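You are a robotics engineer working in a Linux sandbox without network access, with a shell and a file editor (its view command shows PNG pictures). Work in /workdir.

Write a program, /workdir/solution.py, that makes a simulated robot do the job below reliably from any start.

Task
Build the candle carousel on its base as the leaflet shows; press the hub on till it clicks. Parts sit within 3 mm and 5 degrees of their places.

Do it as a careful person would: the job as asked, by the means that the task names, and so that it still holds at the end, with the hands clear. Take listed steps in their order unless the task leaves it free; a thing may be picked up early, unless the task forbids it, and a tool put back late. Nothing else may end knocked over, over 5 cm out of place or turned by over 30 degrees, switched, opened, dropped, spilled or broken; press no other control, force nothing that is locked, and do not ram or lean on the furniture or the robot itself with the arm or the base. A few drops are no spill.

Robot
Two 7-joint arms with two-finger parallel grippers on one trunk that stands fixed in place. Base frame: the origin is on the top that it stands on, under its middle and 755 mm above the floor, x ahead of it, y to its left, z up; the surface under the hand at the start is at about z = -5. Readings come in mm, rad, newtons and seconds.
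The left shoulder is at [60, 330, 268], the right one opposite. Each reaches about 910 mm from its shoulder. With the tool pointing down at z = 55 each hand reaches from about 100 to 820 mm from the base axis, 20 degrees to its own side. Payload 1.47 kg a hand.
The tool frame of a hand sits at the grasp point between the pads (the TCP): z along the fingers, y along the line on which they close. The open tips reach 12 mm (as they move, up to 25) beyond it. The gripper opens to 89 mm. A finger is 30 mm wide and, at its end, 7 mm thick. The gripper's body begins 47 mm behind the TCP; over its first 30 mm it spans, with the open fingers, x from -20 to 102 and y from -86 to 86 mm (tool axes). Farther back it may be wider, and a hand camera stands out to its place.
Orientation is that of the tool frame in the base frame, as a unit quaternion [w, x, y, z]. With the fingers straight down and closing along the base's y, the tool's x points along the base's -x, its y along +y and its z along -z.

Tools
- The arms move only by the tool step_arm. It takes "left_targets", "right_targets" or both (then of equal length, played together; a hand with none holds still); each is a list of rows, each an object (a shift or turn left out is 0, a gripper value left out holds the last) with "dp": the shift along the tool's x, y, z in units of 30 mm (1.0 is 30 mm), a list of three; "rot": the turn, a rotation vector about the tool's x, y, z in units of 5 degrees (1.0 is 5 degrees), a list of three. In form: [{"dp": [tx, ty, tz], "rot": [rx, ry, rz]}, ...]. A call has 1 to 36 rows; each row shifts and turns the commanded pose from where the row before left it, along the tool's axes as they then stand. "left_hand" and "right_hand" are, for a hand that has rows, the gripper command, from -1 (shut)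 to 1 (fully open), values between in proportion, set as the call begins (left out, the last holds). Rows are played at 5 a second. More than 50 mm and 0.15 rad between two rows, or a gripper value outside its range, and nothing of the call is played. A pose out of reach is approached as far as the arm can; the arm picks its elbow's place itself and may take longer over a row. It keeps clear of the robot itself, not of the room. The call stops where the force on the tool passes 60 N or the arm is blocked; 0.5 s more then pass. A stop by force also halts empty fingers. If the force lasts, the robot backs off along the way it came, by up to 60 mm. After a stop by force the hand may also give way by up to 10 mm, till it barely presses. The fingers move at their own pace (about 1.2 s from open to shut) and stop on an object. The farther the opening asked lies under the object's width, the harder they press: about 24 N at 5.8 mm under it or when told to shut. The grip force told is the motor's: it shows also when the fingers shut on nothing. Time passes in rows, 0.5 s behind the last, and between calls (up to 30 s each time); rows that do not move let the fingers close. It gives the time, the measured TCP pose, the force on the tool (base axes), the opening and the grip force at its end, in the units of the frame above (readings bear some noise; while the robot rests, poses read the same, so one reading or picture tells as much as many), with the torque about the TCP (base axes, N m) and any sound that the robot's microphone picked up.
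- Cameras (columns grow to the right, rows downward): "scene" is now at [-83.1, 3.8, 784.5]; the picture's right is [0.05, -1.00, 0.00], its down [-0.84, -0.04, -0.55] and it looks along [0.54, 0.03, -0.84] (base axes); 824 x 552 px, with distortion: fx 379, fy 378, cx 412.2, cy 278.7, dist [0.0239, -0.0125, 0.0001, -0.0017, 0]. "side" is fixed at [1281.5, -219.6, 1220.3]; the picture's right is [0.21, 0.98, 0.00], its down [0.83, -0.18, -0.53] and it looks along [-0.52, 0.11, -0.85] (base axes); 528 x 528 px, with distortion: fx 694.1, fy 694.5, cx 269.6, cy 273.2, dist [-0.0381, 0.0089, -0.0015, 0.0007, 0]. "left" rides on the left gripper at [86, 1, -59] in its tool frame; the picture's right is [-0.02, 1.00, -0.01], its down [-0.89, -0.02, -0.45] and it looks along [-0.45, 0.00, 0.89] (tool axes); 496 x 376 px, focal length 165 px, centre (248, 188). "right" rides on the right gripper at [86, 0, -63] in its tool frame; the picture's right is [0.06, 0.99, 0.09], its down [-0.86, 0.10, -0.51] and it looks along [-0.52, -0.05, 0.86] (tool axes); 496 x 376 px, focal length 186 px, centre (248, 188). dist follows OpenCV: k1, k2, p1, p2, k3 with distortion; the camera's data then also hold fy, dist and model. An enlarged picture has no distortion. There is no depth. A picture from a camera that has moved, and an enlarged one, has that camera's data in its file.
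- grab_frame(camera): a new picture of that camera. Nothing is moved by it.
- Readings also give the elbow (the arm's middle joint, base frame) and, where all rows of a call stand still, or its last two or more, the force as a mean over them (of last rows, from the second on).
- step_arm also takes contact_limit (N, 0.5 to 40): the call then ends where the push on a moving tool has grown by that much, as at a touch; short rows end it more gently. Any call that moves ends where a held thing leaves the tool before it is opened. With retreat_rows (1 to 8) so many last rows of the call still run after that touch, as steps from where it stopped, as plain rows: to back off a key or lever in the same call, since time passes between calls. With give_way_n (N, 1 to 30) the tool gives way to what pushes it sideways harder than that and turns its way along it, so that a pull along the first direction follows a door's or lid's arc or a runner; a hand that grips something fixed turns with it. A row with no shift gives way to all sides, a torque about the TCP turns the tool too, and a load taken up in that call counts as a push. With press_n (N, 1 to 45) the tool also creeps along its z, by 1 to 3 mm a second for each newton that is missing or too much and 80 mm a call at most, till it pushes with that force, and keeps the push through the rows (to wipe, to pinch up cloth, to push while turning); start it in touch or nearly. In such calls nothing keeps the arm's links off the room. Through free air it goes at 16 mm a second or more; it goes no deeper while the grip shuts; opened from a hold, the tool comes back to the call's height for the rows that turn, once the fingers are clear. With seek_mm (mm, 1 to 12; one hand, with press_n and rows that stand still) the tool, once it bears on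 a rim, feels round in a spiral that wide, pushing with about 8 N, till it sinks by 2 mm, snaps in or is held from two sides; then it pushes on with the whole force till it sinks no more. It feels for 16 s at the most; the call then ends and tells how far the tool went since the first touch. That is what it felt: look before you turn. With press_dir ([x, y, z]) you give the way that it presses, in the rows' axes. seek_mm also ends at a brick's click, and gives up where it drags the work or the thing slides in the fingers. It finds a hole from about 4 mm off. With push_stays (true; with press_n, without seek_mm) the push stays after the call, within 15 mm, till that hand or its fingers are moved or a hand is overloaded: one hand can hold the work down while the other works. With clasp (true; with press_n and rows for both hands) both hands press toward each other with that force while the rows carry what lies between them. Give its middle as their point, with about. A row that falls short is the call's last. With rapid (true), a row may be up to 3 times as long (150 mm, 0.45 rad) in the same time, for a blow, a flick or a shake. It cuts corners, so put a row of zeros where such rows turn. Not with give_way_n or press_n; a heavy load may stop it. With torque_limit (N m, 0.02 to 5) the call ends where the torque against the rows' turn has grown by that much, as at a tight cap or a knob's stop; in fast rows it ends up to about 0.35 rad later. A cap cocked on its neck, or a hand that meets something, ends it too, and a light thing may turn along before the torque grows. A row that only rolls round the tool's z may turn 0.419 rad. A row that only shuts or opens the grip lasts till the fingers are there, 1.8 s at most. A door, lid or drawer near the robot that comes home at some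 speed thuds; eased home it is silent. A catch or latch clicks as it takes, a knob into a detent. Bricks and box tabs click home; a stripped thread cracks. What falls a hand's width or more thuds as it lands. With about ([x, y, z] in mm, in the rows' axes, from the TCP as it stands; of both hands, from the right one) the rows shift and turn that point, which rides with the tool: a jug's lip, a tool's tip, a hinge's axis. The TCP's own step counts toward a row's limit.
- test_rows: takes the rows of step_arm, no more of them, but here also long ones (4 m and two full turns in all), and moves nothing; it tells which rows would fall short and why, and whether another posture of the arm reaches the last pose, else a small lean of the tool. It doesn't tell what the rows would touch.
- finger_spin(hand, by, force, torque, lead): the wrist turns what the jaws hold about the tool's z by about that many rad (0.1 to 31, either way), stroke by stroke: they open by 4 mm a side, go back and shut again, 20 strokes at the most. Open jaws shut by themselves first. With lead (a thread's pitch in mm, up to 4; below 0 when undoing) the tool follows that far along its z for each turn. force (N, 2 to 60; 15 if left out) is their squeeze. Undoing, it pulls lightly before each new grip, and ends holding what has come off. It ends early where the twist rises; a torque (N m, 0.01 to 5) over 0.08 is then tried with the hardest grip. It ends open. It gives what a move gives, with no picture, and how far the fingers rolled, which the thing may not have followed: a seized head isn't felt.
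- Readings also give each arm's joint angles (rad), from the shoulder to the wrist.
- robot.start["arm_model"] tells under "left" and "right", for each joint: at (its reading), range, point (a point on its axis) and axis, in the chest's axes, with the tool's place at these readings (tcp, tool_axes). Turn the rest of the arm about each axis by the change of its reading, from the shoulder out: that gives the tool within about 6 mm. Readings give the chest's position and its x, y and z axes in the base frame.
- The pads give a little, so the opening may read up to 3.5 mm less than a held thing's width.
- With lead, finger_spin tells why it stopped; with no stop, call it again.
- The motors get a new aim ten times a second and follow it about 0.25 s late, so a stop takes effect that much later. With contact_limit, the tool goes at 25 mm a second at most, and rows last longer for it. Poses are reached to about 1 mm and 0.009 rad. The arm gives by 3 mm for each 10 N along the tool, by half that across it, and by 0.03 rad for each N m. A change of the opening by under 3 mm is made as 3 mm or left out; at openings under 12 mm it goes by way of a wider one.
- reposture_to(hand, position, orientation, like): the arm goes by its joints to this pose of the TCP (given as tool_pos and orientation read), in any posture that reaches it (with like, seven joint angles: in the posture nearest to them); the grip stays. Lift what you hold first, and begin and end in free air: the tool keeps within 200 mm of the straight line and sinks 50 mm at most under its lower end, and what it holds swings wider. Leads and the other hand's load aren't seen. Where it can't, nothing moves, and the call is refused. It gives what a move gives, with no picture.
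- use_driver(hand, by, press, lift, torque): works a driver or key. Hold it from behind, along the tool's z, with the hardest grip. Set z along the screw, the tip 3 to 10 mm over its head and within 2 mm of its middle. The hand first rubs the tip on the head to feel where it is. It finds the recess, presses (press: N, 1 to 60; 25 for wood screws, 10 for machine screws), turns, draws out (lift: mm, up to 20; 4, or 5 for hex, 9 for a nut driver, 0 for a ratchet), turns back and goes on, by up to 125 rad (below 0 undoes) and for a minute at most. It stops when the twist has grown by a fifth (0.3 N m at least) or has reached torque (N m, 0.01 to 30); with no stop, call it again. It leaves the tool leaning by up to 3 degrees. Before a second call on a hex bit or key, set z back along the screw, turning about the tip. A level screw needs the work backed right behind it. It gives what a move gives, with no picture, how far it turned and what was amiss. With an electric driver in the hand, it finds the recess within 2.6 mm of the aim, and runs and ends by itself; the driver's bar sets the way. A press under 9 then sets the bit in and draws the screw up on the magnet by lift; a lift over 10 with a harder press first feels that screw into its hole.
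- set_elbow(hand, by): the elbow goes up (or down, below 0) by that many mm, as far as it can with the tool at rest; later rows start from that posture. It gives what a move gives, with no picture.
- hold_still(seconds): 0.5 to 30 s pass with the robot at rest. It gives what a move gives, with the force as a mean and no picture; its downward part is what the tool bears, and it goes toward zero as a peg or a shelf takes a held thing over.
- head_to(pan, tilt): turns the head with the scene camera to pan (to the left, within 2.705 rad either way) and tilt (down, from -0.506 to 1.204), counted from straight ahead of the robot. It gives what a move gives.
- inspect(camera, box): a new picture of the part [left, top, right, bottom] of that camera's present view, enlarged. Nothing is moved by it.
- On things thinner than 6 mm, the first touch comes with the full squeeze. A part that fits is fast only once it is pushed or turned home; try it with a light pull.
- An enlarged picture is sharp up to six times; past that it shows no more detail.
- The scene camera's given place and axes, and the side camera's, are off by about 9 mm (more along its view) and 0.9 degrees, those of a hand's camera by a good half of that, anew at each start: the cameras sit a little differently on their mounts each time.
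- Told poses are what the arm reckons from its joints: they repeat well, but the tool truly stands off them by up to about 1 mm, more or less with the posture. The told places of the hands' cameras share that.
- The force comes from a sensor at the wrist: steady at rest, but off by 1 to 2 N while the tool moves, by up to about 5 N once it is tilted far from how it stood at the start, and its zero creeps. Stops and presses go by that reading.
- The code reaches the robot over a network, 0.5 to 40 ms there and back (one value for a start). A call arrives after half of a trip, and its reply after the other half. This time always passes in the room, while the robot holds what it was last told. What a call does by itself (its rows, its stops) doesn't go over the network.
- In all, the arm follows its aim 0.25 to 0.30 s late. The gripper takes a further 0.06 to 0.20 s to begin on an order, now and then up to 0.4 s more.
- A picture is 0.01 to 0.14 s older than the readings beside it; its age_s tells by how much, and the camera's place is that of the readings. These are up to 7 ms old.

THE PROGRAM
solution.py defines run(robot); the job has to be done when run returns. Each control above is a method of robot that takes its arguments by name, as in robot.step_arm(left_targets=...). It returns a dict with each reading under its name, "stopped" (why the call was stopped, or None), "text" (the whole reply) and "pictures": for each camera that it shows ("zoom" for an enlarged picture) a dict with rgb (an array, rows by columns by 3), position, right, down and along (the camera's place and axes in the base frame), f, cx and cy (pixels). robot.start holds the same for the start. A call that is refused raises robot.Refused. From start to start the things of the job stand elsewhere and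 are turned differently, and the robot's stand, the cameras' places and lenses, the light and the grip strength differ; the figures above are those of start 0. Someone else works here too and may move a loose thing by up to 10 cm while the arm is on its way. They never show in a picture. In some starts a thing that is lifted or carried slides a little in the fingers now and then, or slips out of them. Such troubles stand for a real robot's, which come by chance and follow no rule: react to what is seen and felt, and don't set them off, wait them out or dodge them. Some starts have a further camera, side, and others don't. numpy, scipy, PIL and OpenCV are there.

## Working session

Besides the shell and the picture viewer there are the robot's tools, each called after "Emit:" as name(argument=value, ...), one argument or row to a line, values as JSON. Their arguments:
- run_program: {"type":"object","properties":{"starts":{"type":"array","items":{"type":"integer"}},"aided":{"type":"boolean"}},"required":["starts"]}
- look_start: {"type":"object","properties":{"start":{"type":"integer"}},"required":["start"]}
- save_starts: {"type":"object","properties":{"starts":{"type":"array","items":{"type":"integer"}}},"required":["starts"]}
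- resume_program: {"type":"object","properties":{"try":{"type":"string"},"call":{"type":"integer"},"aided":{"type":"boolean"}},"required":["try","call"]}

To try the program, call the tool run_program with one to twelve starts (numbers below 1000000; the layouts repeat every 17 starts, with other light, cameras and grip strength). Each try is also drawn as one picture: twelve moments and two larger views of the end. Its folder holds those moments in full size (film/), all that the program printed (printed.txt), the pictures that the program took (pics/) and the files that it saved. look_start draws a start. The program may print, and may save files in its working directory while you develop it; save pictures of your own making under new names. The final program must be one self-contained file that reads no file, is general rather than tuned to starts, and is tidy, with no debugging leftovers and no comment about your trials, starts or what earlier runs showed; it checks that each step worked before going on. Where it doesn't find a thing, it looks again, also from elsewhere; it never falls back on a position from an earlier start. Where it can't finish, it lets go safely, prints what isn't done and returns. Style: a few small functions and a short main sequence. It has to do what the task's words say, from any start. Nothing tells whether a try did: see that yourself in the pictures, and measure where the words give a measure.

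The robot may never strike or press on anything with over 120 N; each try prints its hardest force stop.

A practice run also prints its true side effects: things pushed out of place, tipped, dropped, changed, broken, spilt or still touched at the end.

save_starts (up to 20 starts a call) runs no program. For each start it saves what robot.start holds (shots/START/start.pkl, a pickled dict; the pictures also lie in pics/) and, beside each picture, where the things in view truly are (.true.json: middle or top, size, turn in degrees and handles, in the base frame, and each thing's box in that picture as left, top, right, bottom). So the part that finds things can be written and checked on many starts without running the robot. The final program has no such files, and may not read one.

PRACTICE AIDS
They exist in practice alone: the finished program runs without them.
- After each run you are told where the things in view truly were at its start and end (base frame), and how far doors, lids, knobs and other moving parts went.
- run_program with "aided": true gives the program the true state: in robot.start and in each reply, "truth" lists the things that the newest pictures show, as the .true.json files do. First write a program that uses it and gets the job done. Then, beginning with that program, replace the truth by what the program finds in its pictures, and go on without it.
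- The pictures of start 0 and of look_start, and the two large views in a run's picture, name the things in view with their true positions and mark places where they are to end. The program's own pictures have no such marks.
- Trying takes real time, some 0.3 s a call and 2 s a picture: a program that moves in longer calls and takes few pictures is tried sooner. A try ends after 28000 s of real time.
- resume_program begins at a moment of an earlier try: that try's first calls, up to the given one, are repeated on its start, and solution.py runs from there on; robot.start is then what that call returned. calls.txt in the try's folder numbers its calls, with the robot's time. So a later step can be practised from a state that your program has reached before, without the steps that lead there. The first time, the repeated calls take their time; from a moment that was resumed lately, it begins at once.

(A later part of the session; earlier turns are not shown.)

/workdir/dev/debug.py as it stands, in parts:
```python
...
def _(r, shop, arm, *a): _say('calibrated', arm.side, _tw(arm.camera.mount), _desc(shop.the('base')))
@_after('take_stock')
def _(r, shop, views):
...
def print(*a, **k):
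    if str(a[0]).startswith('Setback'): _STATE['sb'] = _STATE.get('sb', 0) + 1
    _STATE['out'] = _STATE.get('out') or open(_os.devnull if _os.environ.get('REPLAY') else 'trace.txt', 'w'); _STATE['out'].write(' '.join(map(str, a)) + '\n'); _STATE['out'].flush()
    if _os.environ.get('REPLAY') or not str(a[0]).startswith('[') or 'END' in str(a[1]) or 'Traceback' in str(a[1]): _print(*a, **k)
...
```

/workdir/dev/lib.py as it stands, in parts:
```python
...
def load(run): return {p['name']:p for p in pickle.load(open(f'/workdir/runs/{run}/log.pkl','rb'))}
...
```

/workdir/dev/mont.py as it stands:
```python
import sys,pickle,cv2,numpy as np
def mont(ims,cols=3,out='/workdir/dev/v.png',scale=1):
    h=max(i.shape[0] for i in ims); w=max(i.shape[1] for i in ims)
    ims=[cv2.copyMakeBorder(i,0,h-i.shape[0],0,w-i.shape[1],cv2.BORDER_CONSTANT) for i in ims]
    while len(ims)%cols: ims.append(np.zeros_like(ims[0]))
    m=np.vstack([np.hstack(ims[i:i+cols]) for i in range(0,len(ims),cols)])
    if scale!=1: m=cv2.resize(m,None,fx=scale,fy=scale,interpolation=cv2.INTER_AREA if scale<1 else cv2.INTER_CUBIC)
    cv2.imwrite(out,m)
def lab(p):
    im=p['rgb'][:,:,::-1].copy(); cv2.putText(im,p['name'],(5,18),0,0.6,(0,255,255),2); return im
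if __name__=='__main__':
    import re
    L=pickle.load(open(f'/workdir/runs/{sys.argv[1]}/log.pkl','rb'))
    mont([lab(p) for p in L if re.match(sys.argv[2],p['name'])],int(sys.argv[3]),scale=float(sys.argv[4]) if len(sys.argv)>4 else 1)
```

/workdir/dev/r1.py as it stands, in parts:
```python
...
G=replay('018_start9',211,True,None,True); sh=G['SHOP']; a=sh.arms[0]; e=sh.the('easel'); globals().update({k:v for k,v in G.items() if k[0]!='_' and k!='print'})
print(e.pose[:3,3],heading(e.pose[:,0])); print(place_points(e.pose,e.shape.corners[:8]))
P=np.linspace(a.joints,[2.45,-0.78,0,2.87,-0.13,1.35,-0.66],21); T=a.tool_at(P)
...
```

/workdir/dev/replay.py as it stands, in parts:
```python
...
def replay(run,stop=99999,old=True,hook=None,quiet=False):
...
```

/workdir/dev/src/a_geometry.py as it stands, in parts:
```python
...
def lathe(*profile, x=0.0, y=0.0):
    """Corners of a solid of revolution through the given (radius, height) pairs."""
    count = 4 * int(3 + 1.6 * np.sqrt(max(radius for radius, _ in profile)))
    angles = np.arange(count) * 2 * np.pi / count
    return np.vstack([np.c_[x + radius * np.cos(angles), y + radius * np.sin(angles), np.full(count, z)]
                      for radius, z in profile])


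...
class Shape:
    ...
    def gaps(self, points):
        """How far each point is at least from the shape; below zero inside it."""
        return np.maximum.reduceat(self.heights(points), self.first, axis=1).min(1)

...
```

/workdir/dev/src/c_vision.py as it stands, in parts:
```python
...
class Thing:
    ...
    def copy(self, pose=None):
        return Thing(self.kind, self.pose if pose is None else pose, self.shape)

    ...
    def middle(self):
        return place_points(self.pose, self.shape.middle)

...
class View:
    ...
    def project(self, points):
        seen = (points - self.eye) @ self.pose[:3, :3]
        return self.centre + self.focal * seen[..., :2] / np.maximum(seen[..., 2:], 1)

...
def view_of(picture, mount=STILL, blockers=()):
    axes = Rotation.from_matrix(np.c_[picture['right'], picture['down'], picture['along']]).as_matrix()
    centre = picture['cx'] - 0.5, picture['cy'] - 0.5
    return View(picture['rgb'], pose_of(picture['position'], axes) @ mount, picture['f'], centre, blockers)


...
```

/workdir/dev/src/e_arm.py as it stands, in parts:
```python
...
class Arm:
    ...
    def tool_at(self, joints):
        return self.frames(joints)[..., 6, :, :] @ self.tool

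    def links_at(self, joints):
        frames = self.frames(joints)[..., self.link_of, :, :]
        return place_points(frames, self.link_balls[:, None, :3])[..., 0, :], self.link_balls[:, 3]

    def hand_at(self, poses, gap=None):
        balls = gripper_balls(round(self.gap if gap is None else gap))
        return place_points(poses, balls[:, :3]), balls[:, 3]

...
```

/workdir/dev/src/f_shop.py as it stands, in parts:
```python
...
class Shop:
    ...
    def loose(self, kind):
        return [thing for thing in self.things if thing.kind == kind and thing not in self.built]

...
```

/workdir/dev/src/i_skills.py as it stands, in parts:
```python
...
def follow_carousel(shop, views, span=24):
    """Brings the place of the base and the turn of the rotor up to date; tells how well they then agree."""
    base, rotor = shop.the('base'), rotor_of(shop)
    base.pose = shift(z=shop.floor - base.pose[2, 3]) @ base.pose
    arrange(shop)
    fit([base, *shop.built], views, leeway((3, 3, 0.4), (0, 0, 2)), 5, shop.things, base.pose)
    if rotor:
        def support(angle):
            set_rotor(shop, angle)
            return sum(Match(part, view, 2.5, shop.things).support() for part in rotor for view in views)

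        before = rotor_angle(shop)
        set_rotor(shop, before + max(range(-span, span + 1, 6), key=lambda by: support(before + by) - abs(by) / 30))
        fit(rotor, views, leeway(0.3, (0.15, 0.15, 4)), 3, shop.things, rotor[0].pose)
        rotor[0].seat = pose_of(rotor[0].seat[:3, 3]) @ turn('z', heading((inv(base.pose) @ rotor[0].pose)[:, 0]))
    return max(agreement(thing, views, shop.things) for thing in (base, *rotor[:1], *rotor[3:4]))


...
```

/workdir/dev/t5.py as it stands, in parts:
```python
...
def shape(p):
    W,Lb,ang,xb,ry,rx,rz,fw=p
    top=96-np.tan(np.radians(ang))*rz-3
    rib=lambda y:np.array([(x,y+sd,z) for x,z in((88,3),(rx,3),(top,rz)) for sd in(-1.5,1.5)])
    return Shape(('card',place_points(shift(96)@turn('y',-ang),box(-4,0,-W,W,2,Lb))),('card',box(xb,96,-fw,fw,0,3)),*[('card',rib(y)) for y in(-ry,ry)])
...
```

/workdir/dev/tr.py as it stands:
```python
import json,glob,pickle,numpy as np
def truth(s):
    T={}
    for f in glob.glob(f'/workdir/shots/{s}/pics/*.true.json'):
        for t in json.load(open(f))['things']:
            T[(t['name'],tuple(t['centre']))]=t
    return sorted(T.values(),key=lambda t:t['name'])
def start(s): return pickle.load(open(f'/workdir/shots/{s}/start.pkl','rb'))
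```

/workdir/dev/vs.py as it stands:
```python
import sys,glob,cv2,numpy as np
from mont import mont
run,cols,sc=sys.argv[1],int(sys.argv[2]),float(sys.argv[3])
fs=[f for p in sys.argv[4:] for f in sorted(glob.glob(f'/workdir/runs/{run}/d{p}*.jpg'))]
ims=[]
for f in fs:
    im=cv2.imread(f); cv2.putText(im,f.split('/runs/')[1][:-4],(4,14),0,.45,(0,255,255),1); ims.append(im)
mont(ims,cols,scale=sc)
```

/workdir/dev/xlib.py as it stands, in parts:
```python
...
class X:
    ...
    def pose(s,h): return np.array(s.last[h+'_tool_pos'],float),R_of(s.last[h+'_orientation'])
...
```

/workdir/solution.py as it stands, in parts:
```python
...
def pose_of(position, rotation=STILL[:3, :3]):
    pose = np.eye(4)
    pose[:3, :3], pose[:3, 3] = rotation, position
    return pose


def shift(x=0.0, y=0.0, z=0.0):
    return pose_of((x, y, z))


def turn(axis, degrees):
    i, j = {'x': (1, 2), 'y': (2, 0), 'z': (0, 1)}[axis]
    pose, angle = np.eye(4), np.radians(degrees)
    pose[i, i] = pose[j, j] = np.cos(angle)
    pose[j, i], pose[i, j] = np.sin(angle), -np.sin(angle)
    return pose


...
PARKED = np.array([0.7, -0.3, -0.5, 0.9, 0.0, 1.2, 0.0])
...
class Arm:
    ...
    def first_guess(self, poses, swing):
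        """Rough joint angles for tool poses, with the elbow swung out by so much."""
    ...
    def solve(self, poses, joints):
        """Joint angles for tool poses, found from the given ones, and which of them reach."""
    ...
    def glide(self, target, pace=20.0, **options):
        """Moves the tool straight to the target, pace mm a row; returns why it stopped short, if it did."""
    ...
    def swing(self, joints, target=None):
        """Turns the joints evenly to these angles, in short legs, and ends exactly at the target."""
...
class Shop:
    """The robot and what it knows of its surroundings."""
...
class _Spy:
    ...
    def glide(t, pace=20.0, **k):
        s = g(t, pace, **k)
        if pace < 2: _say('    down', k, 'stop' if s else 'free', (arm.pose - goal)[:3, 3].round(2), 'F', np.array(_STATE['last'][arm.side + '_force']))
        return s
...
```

View /workdir/dev/v.png

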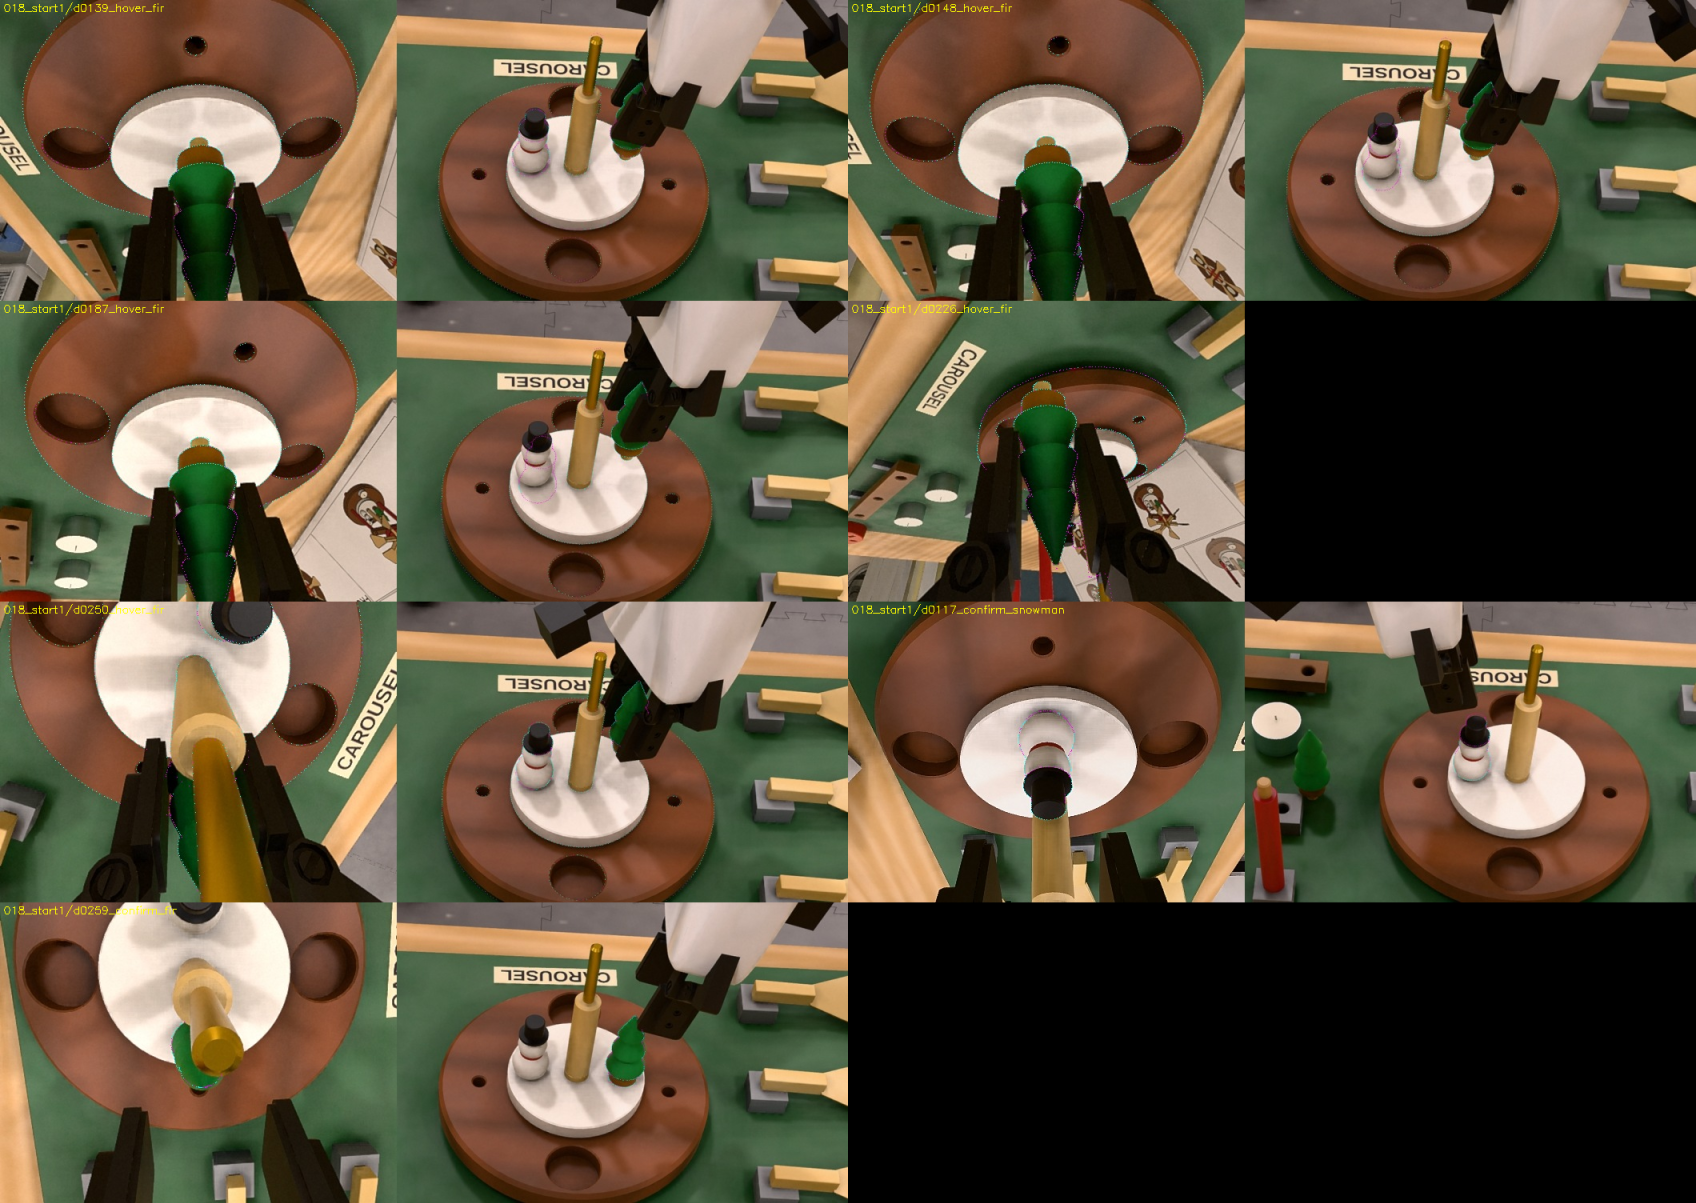

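```bash
cd /workdir; cut -c1-190 runs/018_start5/trace.txt | sed 's/{.contact_limit.: \(.\)}/\1/' | grep -v "misfit\|carousel s" | sed -n '36,200p' | cut -c1-170 | awk 'NR<32 || NR>62' | head -75; cd dev; ls ../runs/018_start5/d0[56]* | sed 's/.*\///' | tr '\n' ' '
```

```text
[209] plan none 0.0s
[209] detour inf None False 3.8s
Setback: no grip suits the post as it lies.
[215] study post [437.7 161.5  72.9] ypr[-37.3   0.1   0. ] s0.83 -> post [437.9 161.3  72.9] ypr[13.3  0.1  0. ] s0.83 1.6s
[215] plan 3.8 left at[  0.   0. 100.] spin/roll/pitch[-0.  0. -0.] early0.0 lean0 0.8s
[222] held post [437.7 161.2  72.8] ypr[13.4  0.1 -0.1] s0.83 gap 15.9 off [-0.2  0.2  0.6] q [ 0.33 -0.04  0.09  2.4   0.02  0.78 -1.46]
[228]   in hand s0.66 [0.7, 0.57] contact moved [ 0.33 -0.26 -0.89] rot [ 0.1  0.  -0.1] lean 0 q [ 0.59  0.37  0.05  1.74 -0.02  1.03 -0.98]
[231]     down 4 stop [-0.05 -0.12  1.28] F [-0.2 -0.1  0.7]
[237] confirm post True [0.71, 0.67]
[243] study post [376.8 124.4   3.3] ypr[-83.6  89.7 180. ] s0.61 -> post [377.1 124.7   3.8] ypr[96.2 90.   0. ] s0.55 1.5s
[243] plan 9.6 right at[  0.   0. 100.] spin/roll/pitch[-0.  0. 82.] early0.0 lean8 0.2s
[253] held post [377.3 124.6   4. ] ypr[-124.    89.9  139.8] s0.55 gap 15.9 off [-0.1 -0.6 -0.2] q [ 1.04  0.72 -0.    1.59 -0.11  0.95 -0.58]
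[262]   in hand s0.62 [0.51, 0.73] contact moved [-0.6  -0.5  -1.24] rot [-0.   0.3 -0.3] lean 82 q [-0.11  0.77 -0.01  1.61  1.02  1.85 -2.51]
[265]     down 4 stop [ 0.24  0.59 -0.16] F [ 2.1 -0.1 -0.5]
[271] confirm post True [0.69, 0.12]
[280] study beam [667.4 144.3  17.4] ypr[58.6  3.1 -0.7] s0.75 -> beam [661.8 136.3  17.1] ypr[58.5  3.2 -1.6] s0.76 1.5s
[280] plan 4.2 left at[0. 0. 6.] spin/roll/pitch[-0.  0. -0.] early0.0 lean4 0.1s
[287] held beam [661.8 136.1  17.3] ypr[58.7  3.4 -2.4] s0.76 gap 24.1 off [-0.3 -0.6  0.2] q [0.29 0.75 0.   1.52 0.09 0.85 1.27]
[294]   in hand s0.66 [0.62, 0.68] contact moved [ 0.93 -0.02 -0.75] rot [-0.8 -0.  -0.4] lean 0 q [ 0.72  0.49  0.01  1.41 -0.01  1.23 -0.88]
[297]     down 4 stop [0.65 0.15 0.13] F [-0.3 -0.3  0.8]
[303] confirm beam True [0.57, 0.57]
[309] study hub [677.3 333.2  32.3] ypr[46.2  0.7 -0.2] s0.79 -> hub [677.2 332.8  32.3] ypr[46.8  0.2 -0.2] s0.79 2.8s
[309] plan 3.8 left at[ 0.  0. 27.] spin/roll/pitch[-40.   0.  -0.] early0.0 lean0 0.1s
[316] held hub [677.1 332.7  32.4] ypr[46.8  0.4 -0.1] s0.79 gap 16.8 off [0.5 0.4 0.1] q [ 0.01  0.7  -0.03  1.56  0.03  0.88  1.49]
[323]   in hand s0.53 [0.48, 0.7] contact moved [0.39 0.35 0.24] rot [ 0.3  0.6 -0.2] lean 0 q [ 0.7   0.49  0.04  1.37 -0.02  1.28 -0.13]
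[326]     down 4 stop [0.78 0.22 0.42] F [-0.6 -0.1  0.9]
[328]    ! step_arm heard: snap
[334] confirm hub True [0.82, 0.28]
[341] study vane [ 541.1 -280.1   21.1] ypr[-91.5   2.5   0.7] s0.79 -> vane [ 539.8 -278.5   24.4] ypr[-91.1   3.3   1.4] s0.85 1.9s
[341] plan 5.4 right at[19.  0.  6.] spin/roll/pitch[-0.  0. 15.] early0.0 lean18 0.5s
[348] held vane [ 539.8 -278.5   24.4] ypr[-91.1   3.3   1.4] s0.85 gap 11.9 off [-0.1 -0.7 -0.3] q [ 0.02  0.33  0.04  2.21  0.53  0.62 -1.94]
[501] plan 6.7 right at[20.  0.  6.] spin/roll/pitch[-180.    0.    0.] early0.0 lean3 0.1s
[508] held vane [ 447.6 -421.6   25. ] ypr[-91.1   3.2   1.4] s0.77 gap 11.9 off [0.4 0.3 0.5] q [-0.21  0.09  0.02  2.53  0.11  0.52  1.3 ]
[515]   in hand s0.68 [0.8, 0.45] contact moved [-0.09 -0.1  -0.19] rot [-0.4  0.2 -0.3] lean 0 q [ 0.48  0.33  0.03  1.61 -0.01  1.21  0.13]
[518]     down 4 stop [0.71 0.95 0.56] F [ 0.  -0.2  1. ]
[524] confirm vane True [0.3, 0.24]
[531] held hub [516.2 -74.4 185. ] ypr[-98.8  -0.2   0.1] s0.79 gap 16.8 off [-1.   0.4 -0.2] q [ 0.47  0.18  0.04  1.85 -0.01  1.11  0.15]
[537] turned rotor 6 -> 0.0
[546] confirm snowman False [0.0, 0.2, 0.37]
Stopped: no loose snowman is to be seen. Not built in: snowman.
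[633] END setbacks 1 real 1139s cpu 139s sim 944.4
d0501_study_vane.jpg d0515_hover_vane.jpg d0524_confirm_vane.jpg d0546_confirm_snowman.jpg 
```

```bash
cd /workdir/dev; grep -n "study post" ../runs/018_start5/trace.txt | head -1 | cut -c1-200; python vs.py 018_start5 1 0.9 '0546' '0524' '0515' '0209*' '0243*'
```

```text
50:[209] study post [422.   68.7  68.9] ypr[172.6   0.7   0. ] s0.81 -> post [376.7 124.6   3.4] ypr[96.3 90.   0. ] s0.61 1.7s
```

View /workdir/dev/v.png

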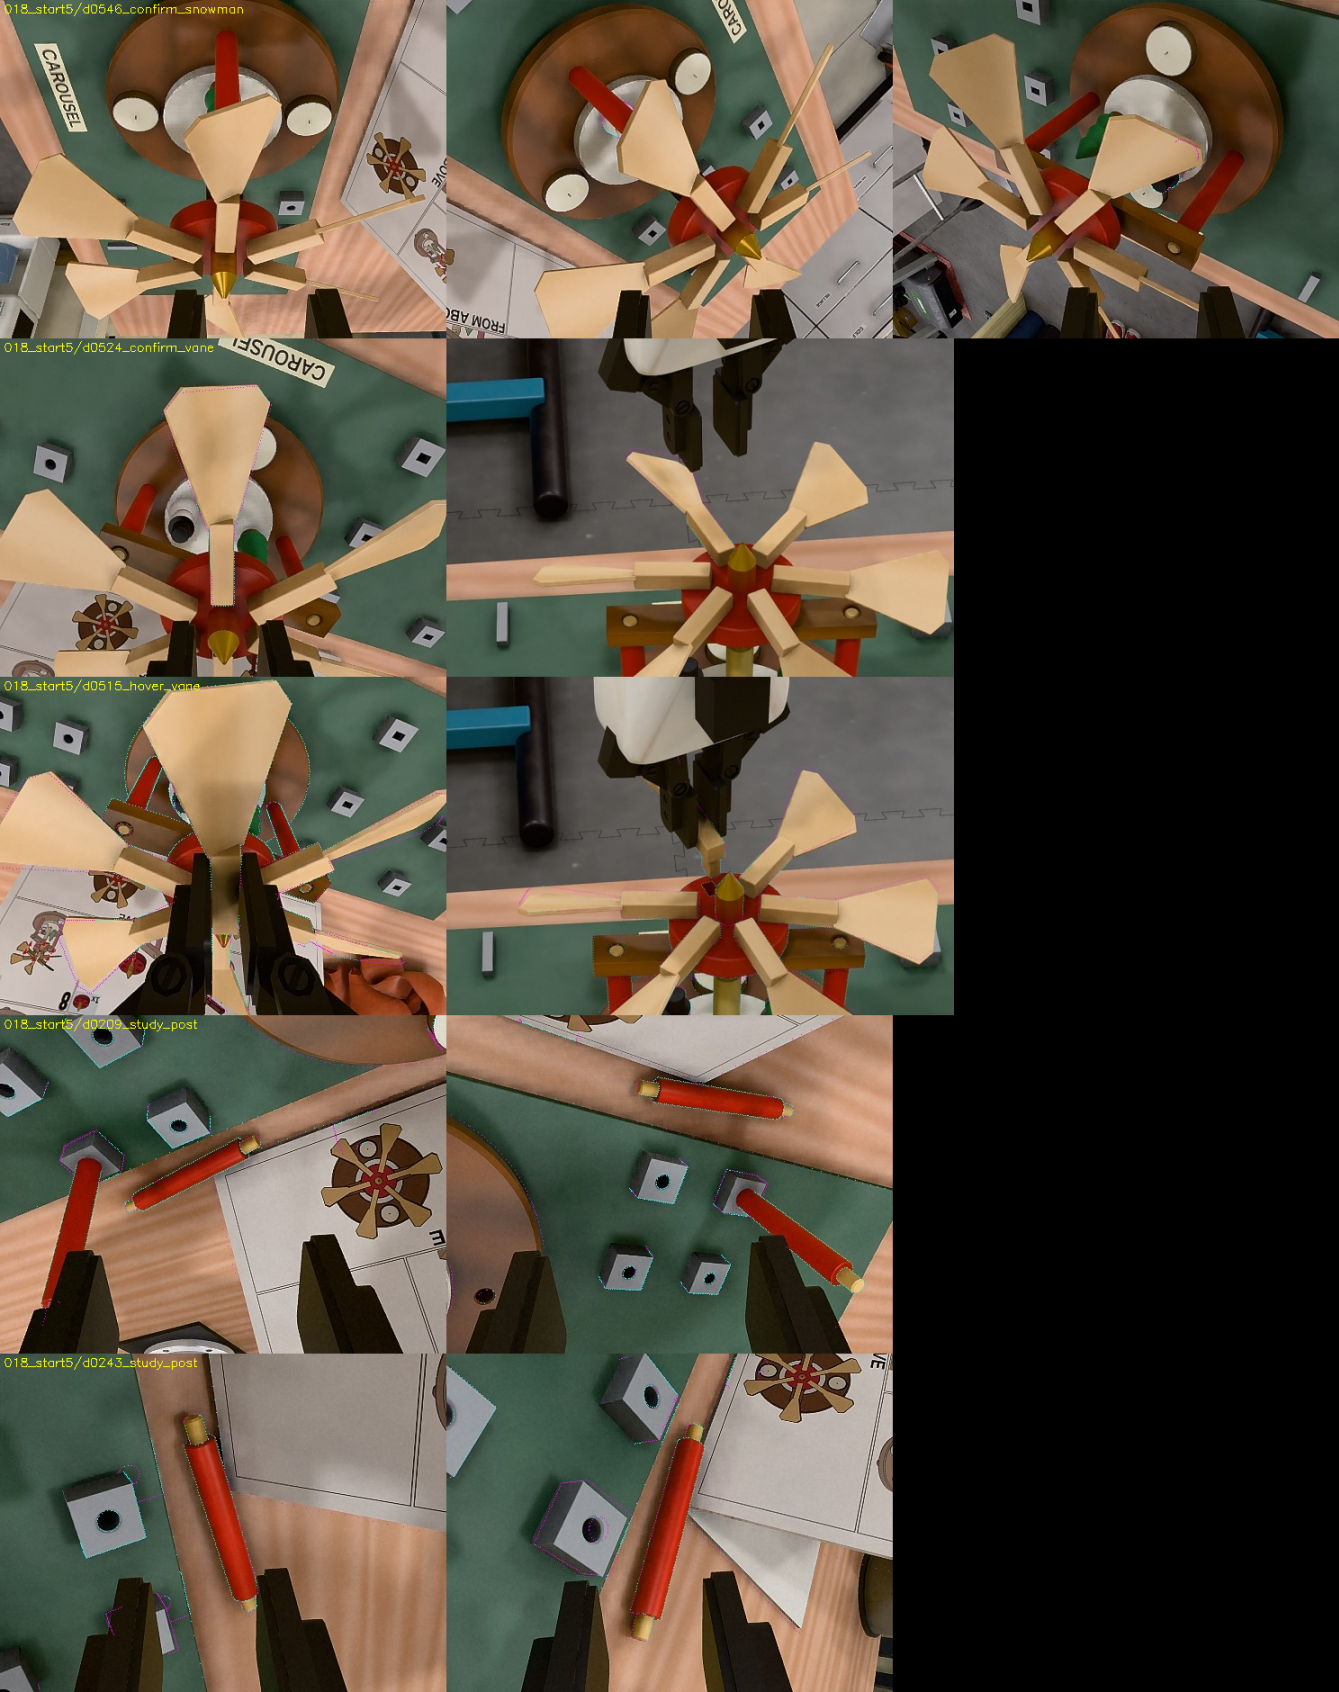

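```bash
cd /workdir/dev; cat > when.py <<'E'
"""when.py RUN kind stop: agreement of the stock things of a kind in each picture, and least model gap of each move"""
from replay import *
run,kind,stop=sys.argv[1],sys.argv[2],int(sys.argv[3]); T=[]; out=[]
def hook(G):
    pic,ts,note=G['picture'],G['take_stock'],G['Arm'].note
    def take_stock(shop,v):
        ts(shop,v); T.extend(t.copy() for t in shop.loose(kind)); out.append(str([t.middle.round() for t in T]))
    def picture(shop,*a):
        v=pic(shop,*a)
        r=[(round(G['agreement'](t,[v],[x for x in shop.things if x.kind!=kind],2.5),2) if G['Match'](t,v,1,[x for x in shop.things if x.kind!=kind]).share>.4 and (t.middle-v.eye)@v.pose[:3,2]>0 else None) for t in T]
        if any(x is not None for x in r): out.append(f"{G['_N'][0]} see {[x and float(x) for x in r]}")
        return v
    def note2(arm,reply):
        q=getattr(arm,'joints',None); r=note(arm,reply)
        if T:
            sh=G['SHOP']; P=np.linspace(q,arm.joints,60); tools=arm.tool_at(P); g=[sh.gaps(*arm.links_at(P),T)[:,1:].min(0),sh.gaps(*arm.hand_at(tools),T)[:,1:].min(0)]
            if arm.load: sk=arm.load.shape.skin; g.append(sh.gaps(G['place_points'](tools@np.linalg.inv(arm.hold),sk),np.zeros(len(sk)),T)[:,1:].min(0))
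            if np.min(g)<22: out.append(f"{G['_N'][0]} {arm.side} gaps links/hand/load {np.round(g).tolist()}")
        return r
    G['picture'],G['take_stock'],G['Arm'].note=picture,take_stock,note2
replay(run,stop,True,hook,True); print('\n'.join('>'+o for o in out))
E
python when.py 018_start5 post 205 | grep '^>'; python when.py 018_start3 post 98 | grep '^>'
```

```text
>[array([440., 163.,  69.]), array([422.,  69.,  69.])]
>58 see [0.79, None]
>65 see [None, 0.03]
>73 see [None, 0.06]
>74 see [None, 0.02]
>82 see [None, 0.07]
>83 see [None, 0.02]
>103 see [None, 0.03]
>112 see [None, 0.02]
>165 see [None, 0.03]
>174 see [None, 0.03]
>203 see [None, 0.03]
>[array([274., -25.,  65.]), array([228.,  80.,  66.])]
>62 see [None, 0.18]
>65 see [None, 0.61]
>69 see [None, 0.5]
>73 left gaps links/hand/load [[40.0, 40.0], [40.0, 40.0], [40.0, 9.0]]
>74 left gaps links/hand/load [[40.0, 40.0], [40.0, 40.0], [40.0, 9.0]]
>75 left gaps links/hand/load [[40.0, 40.0], [40.0, 40.0], [40.0, -6.0]]
>79 see [None, 0.02]
>88 see [None, 0.02]
```

```bash
cd /workdir/dev; cat > t9.py <<'E'
from lib import *
ims=[]
for s in (0,9):
    st=pickle.load(open(f'/workdir/shots/{s}/start.pkl','rb'))
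    for cam in ('side','scene'):
        v=view_of(st['pictures'][cam]); im=cv2.resize(v.rgb[:,:,::-1],None,fx=1.5,fy=1.5)
        for (x,y,r,zs) in ((-30,0,50,(0,150,300,450,600)),(60,330,65,(0,100,200)),(60,-330,65,(0,100,200))):
            for z in zs:
                for u in v.project(lathe((r,z),x=x,y=y)): cv2.circle(im,(u*1.5).round().astype(int).tolist(),1,(255,0,255),-1)
        ims.append(im[:420,:800] if cam=='side' else im[408:,200:1000])
mont(ims,2)
E
python t9.py
```

```text
(no output)
```

View /workdir/dev/v.png

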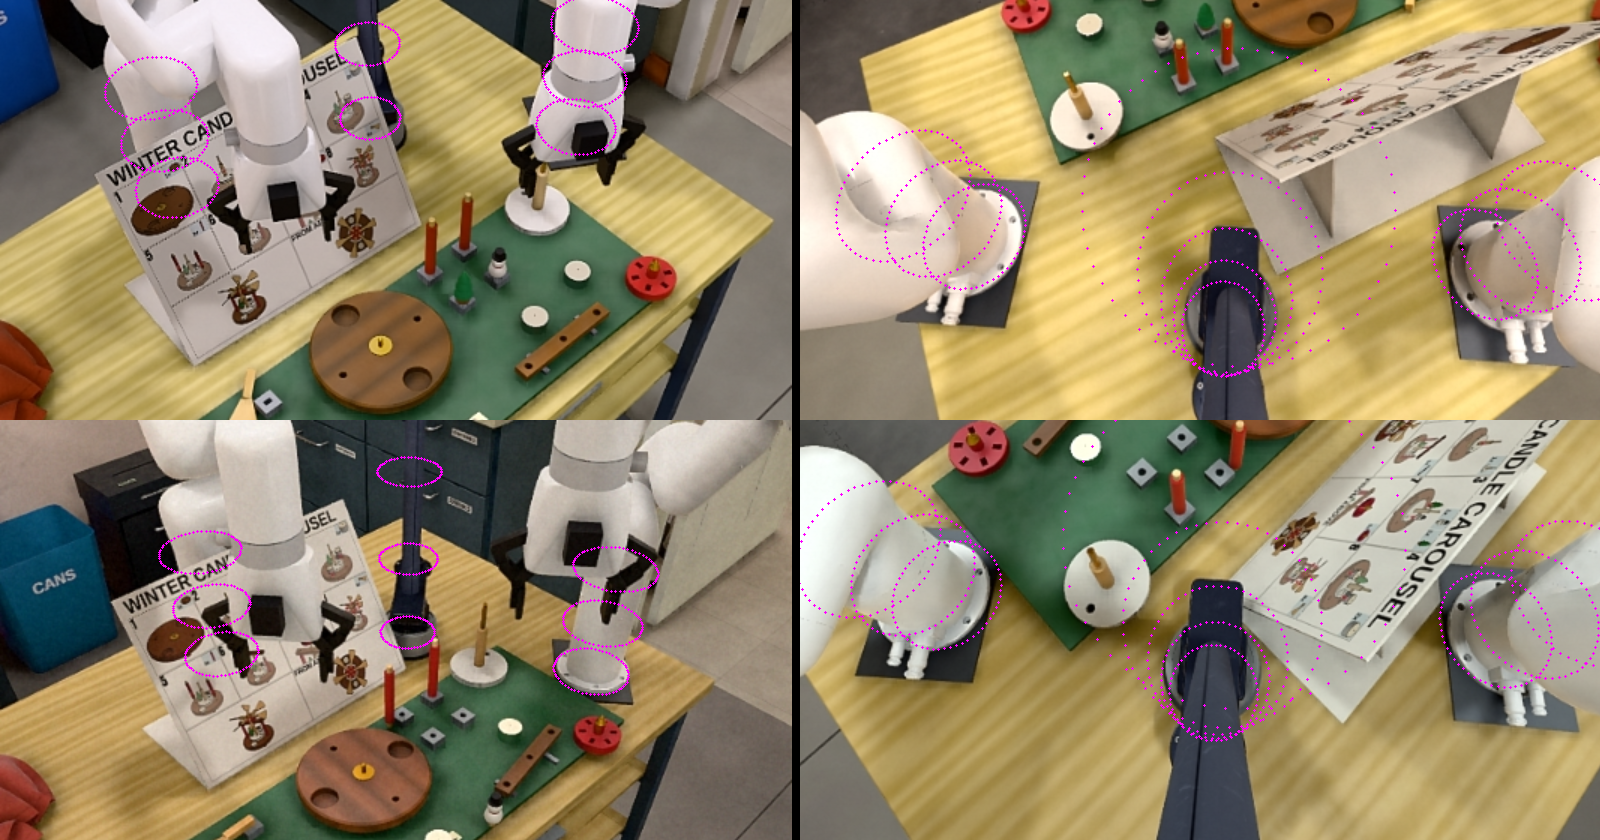

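```bash
cd /workdir/dev; cat > x1.py <<'E'


np.set_printoptions(precision=1, suppress=True)
def run(robot):
    shop = Shop(robot); arm = shop.arms[1]
    for a in shop.arms: a.swing(PARKED)
    T = [t for t in robot.start['truth'] if t['name'] == 'tealight']
    def gap(g):
        r = robot.step_arm(left_targets=[{}], left_hand=g / 44.5 - 1); arm.note(r); r2 = robot.hold_still(seconds=0.5)
        return f"{g:.1f}:{r['left_finger_gap']}/{r['left_grasp_force']},{r2['left_finger_gap']}/{r2['left_grasp_force']}"
    for t, asks in zip(T, ((39, 38.5, 38, 37.6, 37.2, 36.8, 36.4), (38, 37.5, 37, 36.5, 36, 35, 34))):
        c = np.array(t.get('centre') or t.get('middle'), float)
        tool = pose_of(c + (0, 0, 25.5)) @ turn('z', 150) @ turn('y', 180)
        up = shift(z=150) @ tool
        q, ok = arm.solve(up[None], arm.first_guess(up[None], 0)); arm.swing(q[0], up)
        gap(47); arm.glide(shift(z=15) @ tool); arm.glide(tool, 3, contact_limit=6)
        print([gap(g) for a in asks for g in (a, 47)][::2])
        arm.glide(up)
E
python - <<'E'
import json;print(json.load(open([f for f in __import__('glob').glob('/workdir/shots/9/pics/*scene*.true.json')][0]))[0] if 1 else 0)
E
cat src/*.py x1.py > ../solution.py
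```

```text
Traceback (most recent call last):
  File "<stdin>", line 1, in <module>
KeyError: 0
```

```bash
cd /workdir/dev; cat tr.py | head -20; head -c 600 /workdir/shots/9/pics/*scene*.true.json
```

```text
import json,glob,pickle,numpy as np
def truth(s):
    T={}
    for f in glob.glob(f'/workdir/shots/{s}/pics/*.true.json'):
        for t in json.load(open(f))['things']:
            T[(t['name'],tuple(t['centre']))]=t
    return sorted(T.values(),key=lambda t:t['name'])
def start(s): return pickle.load(open(f'/workdir/shots/{s}/start.pkl','rb'))
{"time_s": 0.0, "things": [{"name": "carousel base", "centre": [381.0, -40.0, 32.0], "size": [200.0, 200.0, 48.0], "yaw": 47.0, "tilt": 0, "foot_top_z": [8.0, 56.0], "box": [391, 199, 489, 285]}, {"name": "carousel turntable", "centre": [84.0, 128.0, 76.0], "size": [100.0, 100.0, 136.0], "yaw": 156.0, "tilt": 0, "foot_top_z": [8.0, 144.0], "box": [309, 352, 367, 411]}, {"name": "carousel fir", "centre": [589.0, 3.0, 45.0], "size": [28.0, 28.0, 73.0], "yaw": 2.0, "tilt": 0, "foot_top_z": [8.0, 81.0], "box": [418, 146, 430, 170]}, {"name": "carousel snowman", "centre": [440.0, 152.0, 40.0], "siz
```

Emit:
run_program(
  starts=[9],
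  aided=true,
)

```text
start 9: the program ran to its end; ended at 94 s after 74 calls; force stops 0; side effects: none; picture: runs/019_start9/film.png
truly, at the start (base frame, mm): carousel base middle [381.0, -40.0, 32.0], turned 47.0 degrees; carousel turntable middle [84.0, 128.0, 76.0], turned 156.0 degrees; carousel fir middle [589.0, 3.0, 45.0], turned 2.0 degrees; carousel snowman middle [440.0, 152.0, 40.0], turned 172.0 degrees; tealight middle [493.0, 77.0, 19.0], turned 39.0 degrees; carousel post middle [244.0, -14.0, 70.0], turned -24.0 degrees; tealight middle [250.0, 179.0, 19.0], turned -36.0 degrees; carousel post middle [177.0, 52.0, 74.0], turned 161.0 degrees; carousel beam middle [315.0, 208.0, 21.0], turned -31.0 degrees; carousel vane middle [637.0, -87.0, 25.0], turned -41.0 degrees; carousel vane middle [578.0, -155.0, 25.0], turned -41.0 degrees; carousel vane middle [518.0, -222.0, 25.0], turned -41.0 degrees; carousel vane middle [746.0, -183.0, 25.0], turned -41.0 degrees; carousel vane middle [687.0, -251.0, 25.0], turned -41.0 degrees; carousel vane middle [627.0, -318.0, 25.0], turned -41.0 degrees; vane hub middle [245.0, 319.0, 33.0], turned 32.0 degrees
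truly, at the end (base frame, mm): carousel base middle [381.0, -40.0, 32.0], turned 47.0 degrees; carousel turntable middle [84.0, 128.0, 76.0], turned 156.0 degrees; carousel fir middle [589.0, 3.0, 45.0], turned 2.0 degrees; carousel snowman middle [440.0, 152.0, 40.0], turned 172.0 degrees; tealight middle [492.0, 77.0, 19.0], turned 39.0 degrees; carousel post middle [244.0, -14.0, 70.0], turned -24.0 degrees; tealight middle [250.0, 179.0, 19.0], turned -36.0 degrees; carousel post middle [177.0, 52.0, 74.0], turned 161.0 degrees; carousel beam middle [315.0, 208.0, 21.0], turned -31.0 degrees; carousel vane middle [637.0, -87.0, 25.0], turned -41.0 degrees; carousel vane middle [578.0, -155.0, 25.0], turned -41.0 degrees; carousel vane middle [518.0, -222.0, 25.0], turned -41.0 degrees; carousel vane middle [746.0, -183.0, 25.0], turned -41.0 degrees; carousel vane middle [687.0, -251.0, 25.0], turned -41.0 degrees; carousel vane middle [627.0, -318.0, 25.0], turned -41.0 degrees; vane hub middle [245.0, 319.0, 33.0], turned 32.0 degrees
['39.0:39.2/0.0,39.2/0.1', '38.5:38.5/0.2,38.5/0.0', '38.0:38.5/0.1,38.5/0.0', '37.6:38.1/0.8,38.1/1.1', '37.2:37.6/2.1,37.6/2.0', '36.8:37.6/2.3,37.6/2.4', '36.4:37.6/2.6,37.6/2.4']
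['38.0:38.5/0.0,38.5/0.1', '37.5:37.6/1.3,37.6/0.6', '37.0:37.6/1.8,37.6/2.2', '36.5:37.6/2.3,37.6/2.9', '36.0:37.6/2.2,37.6/2.7', '35.0:37.2/4.7,37.2/4.6', '34.0:37.2/7.7,37.2/7.3']
```

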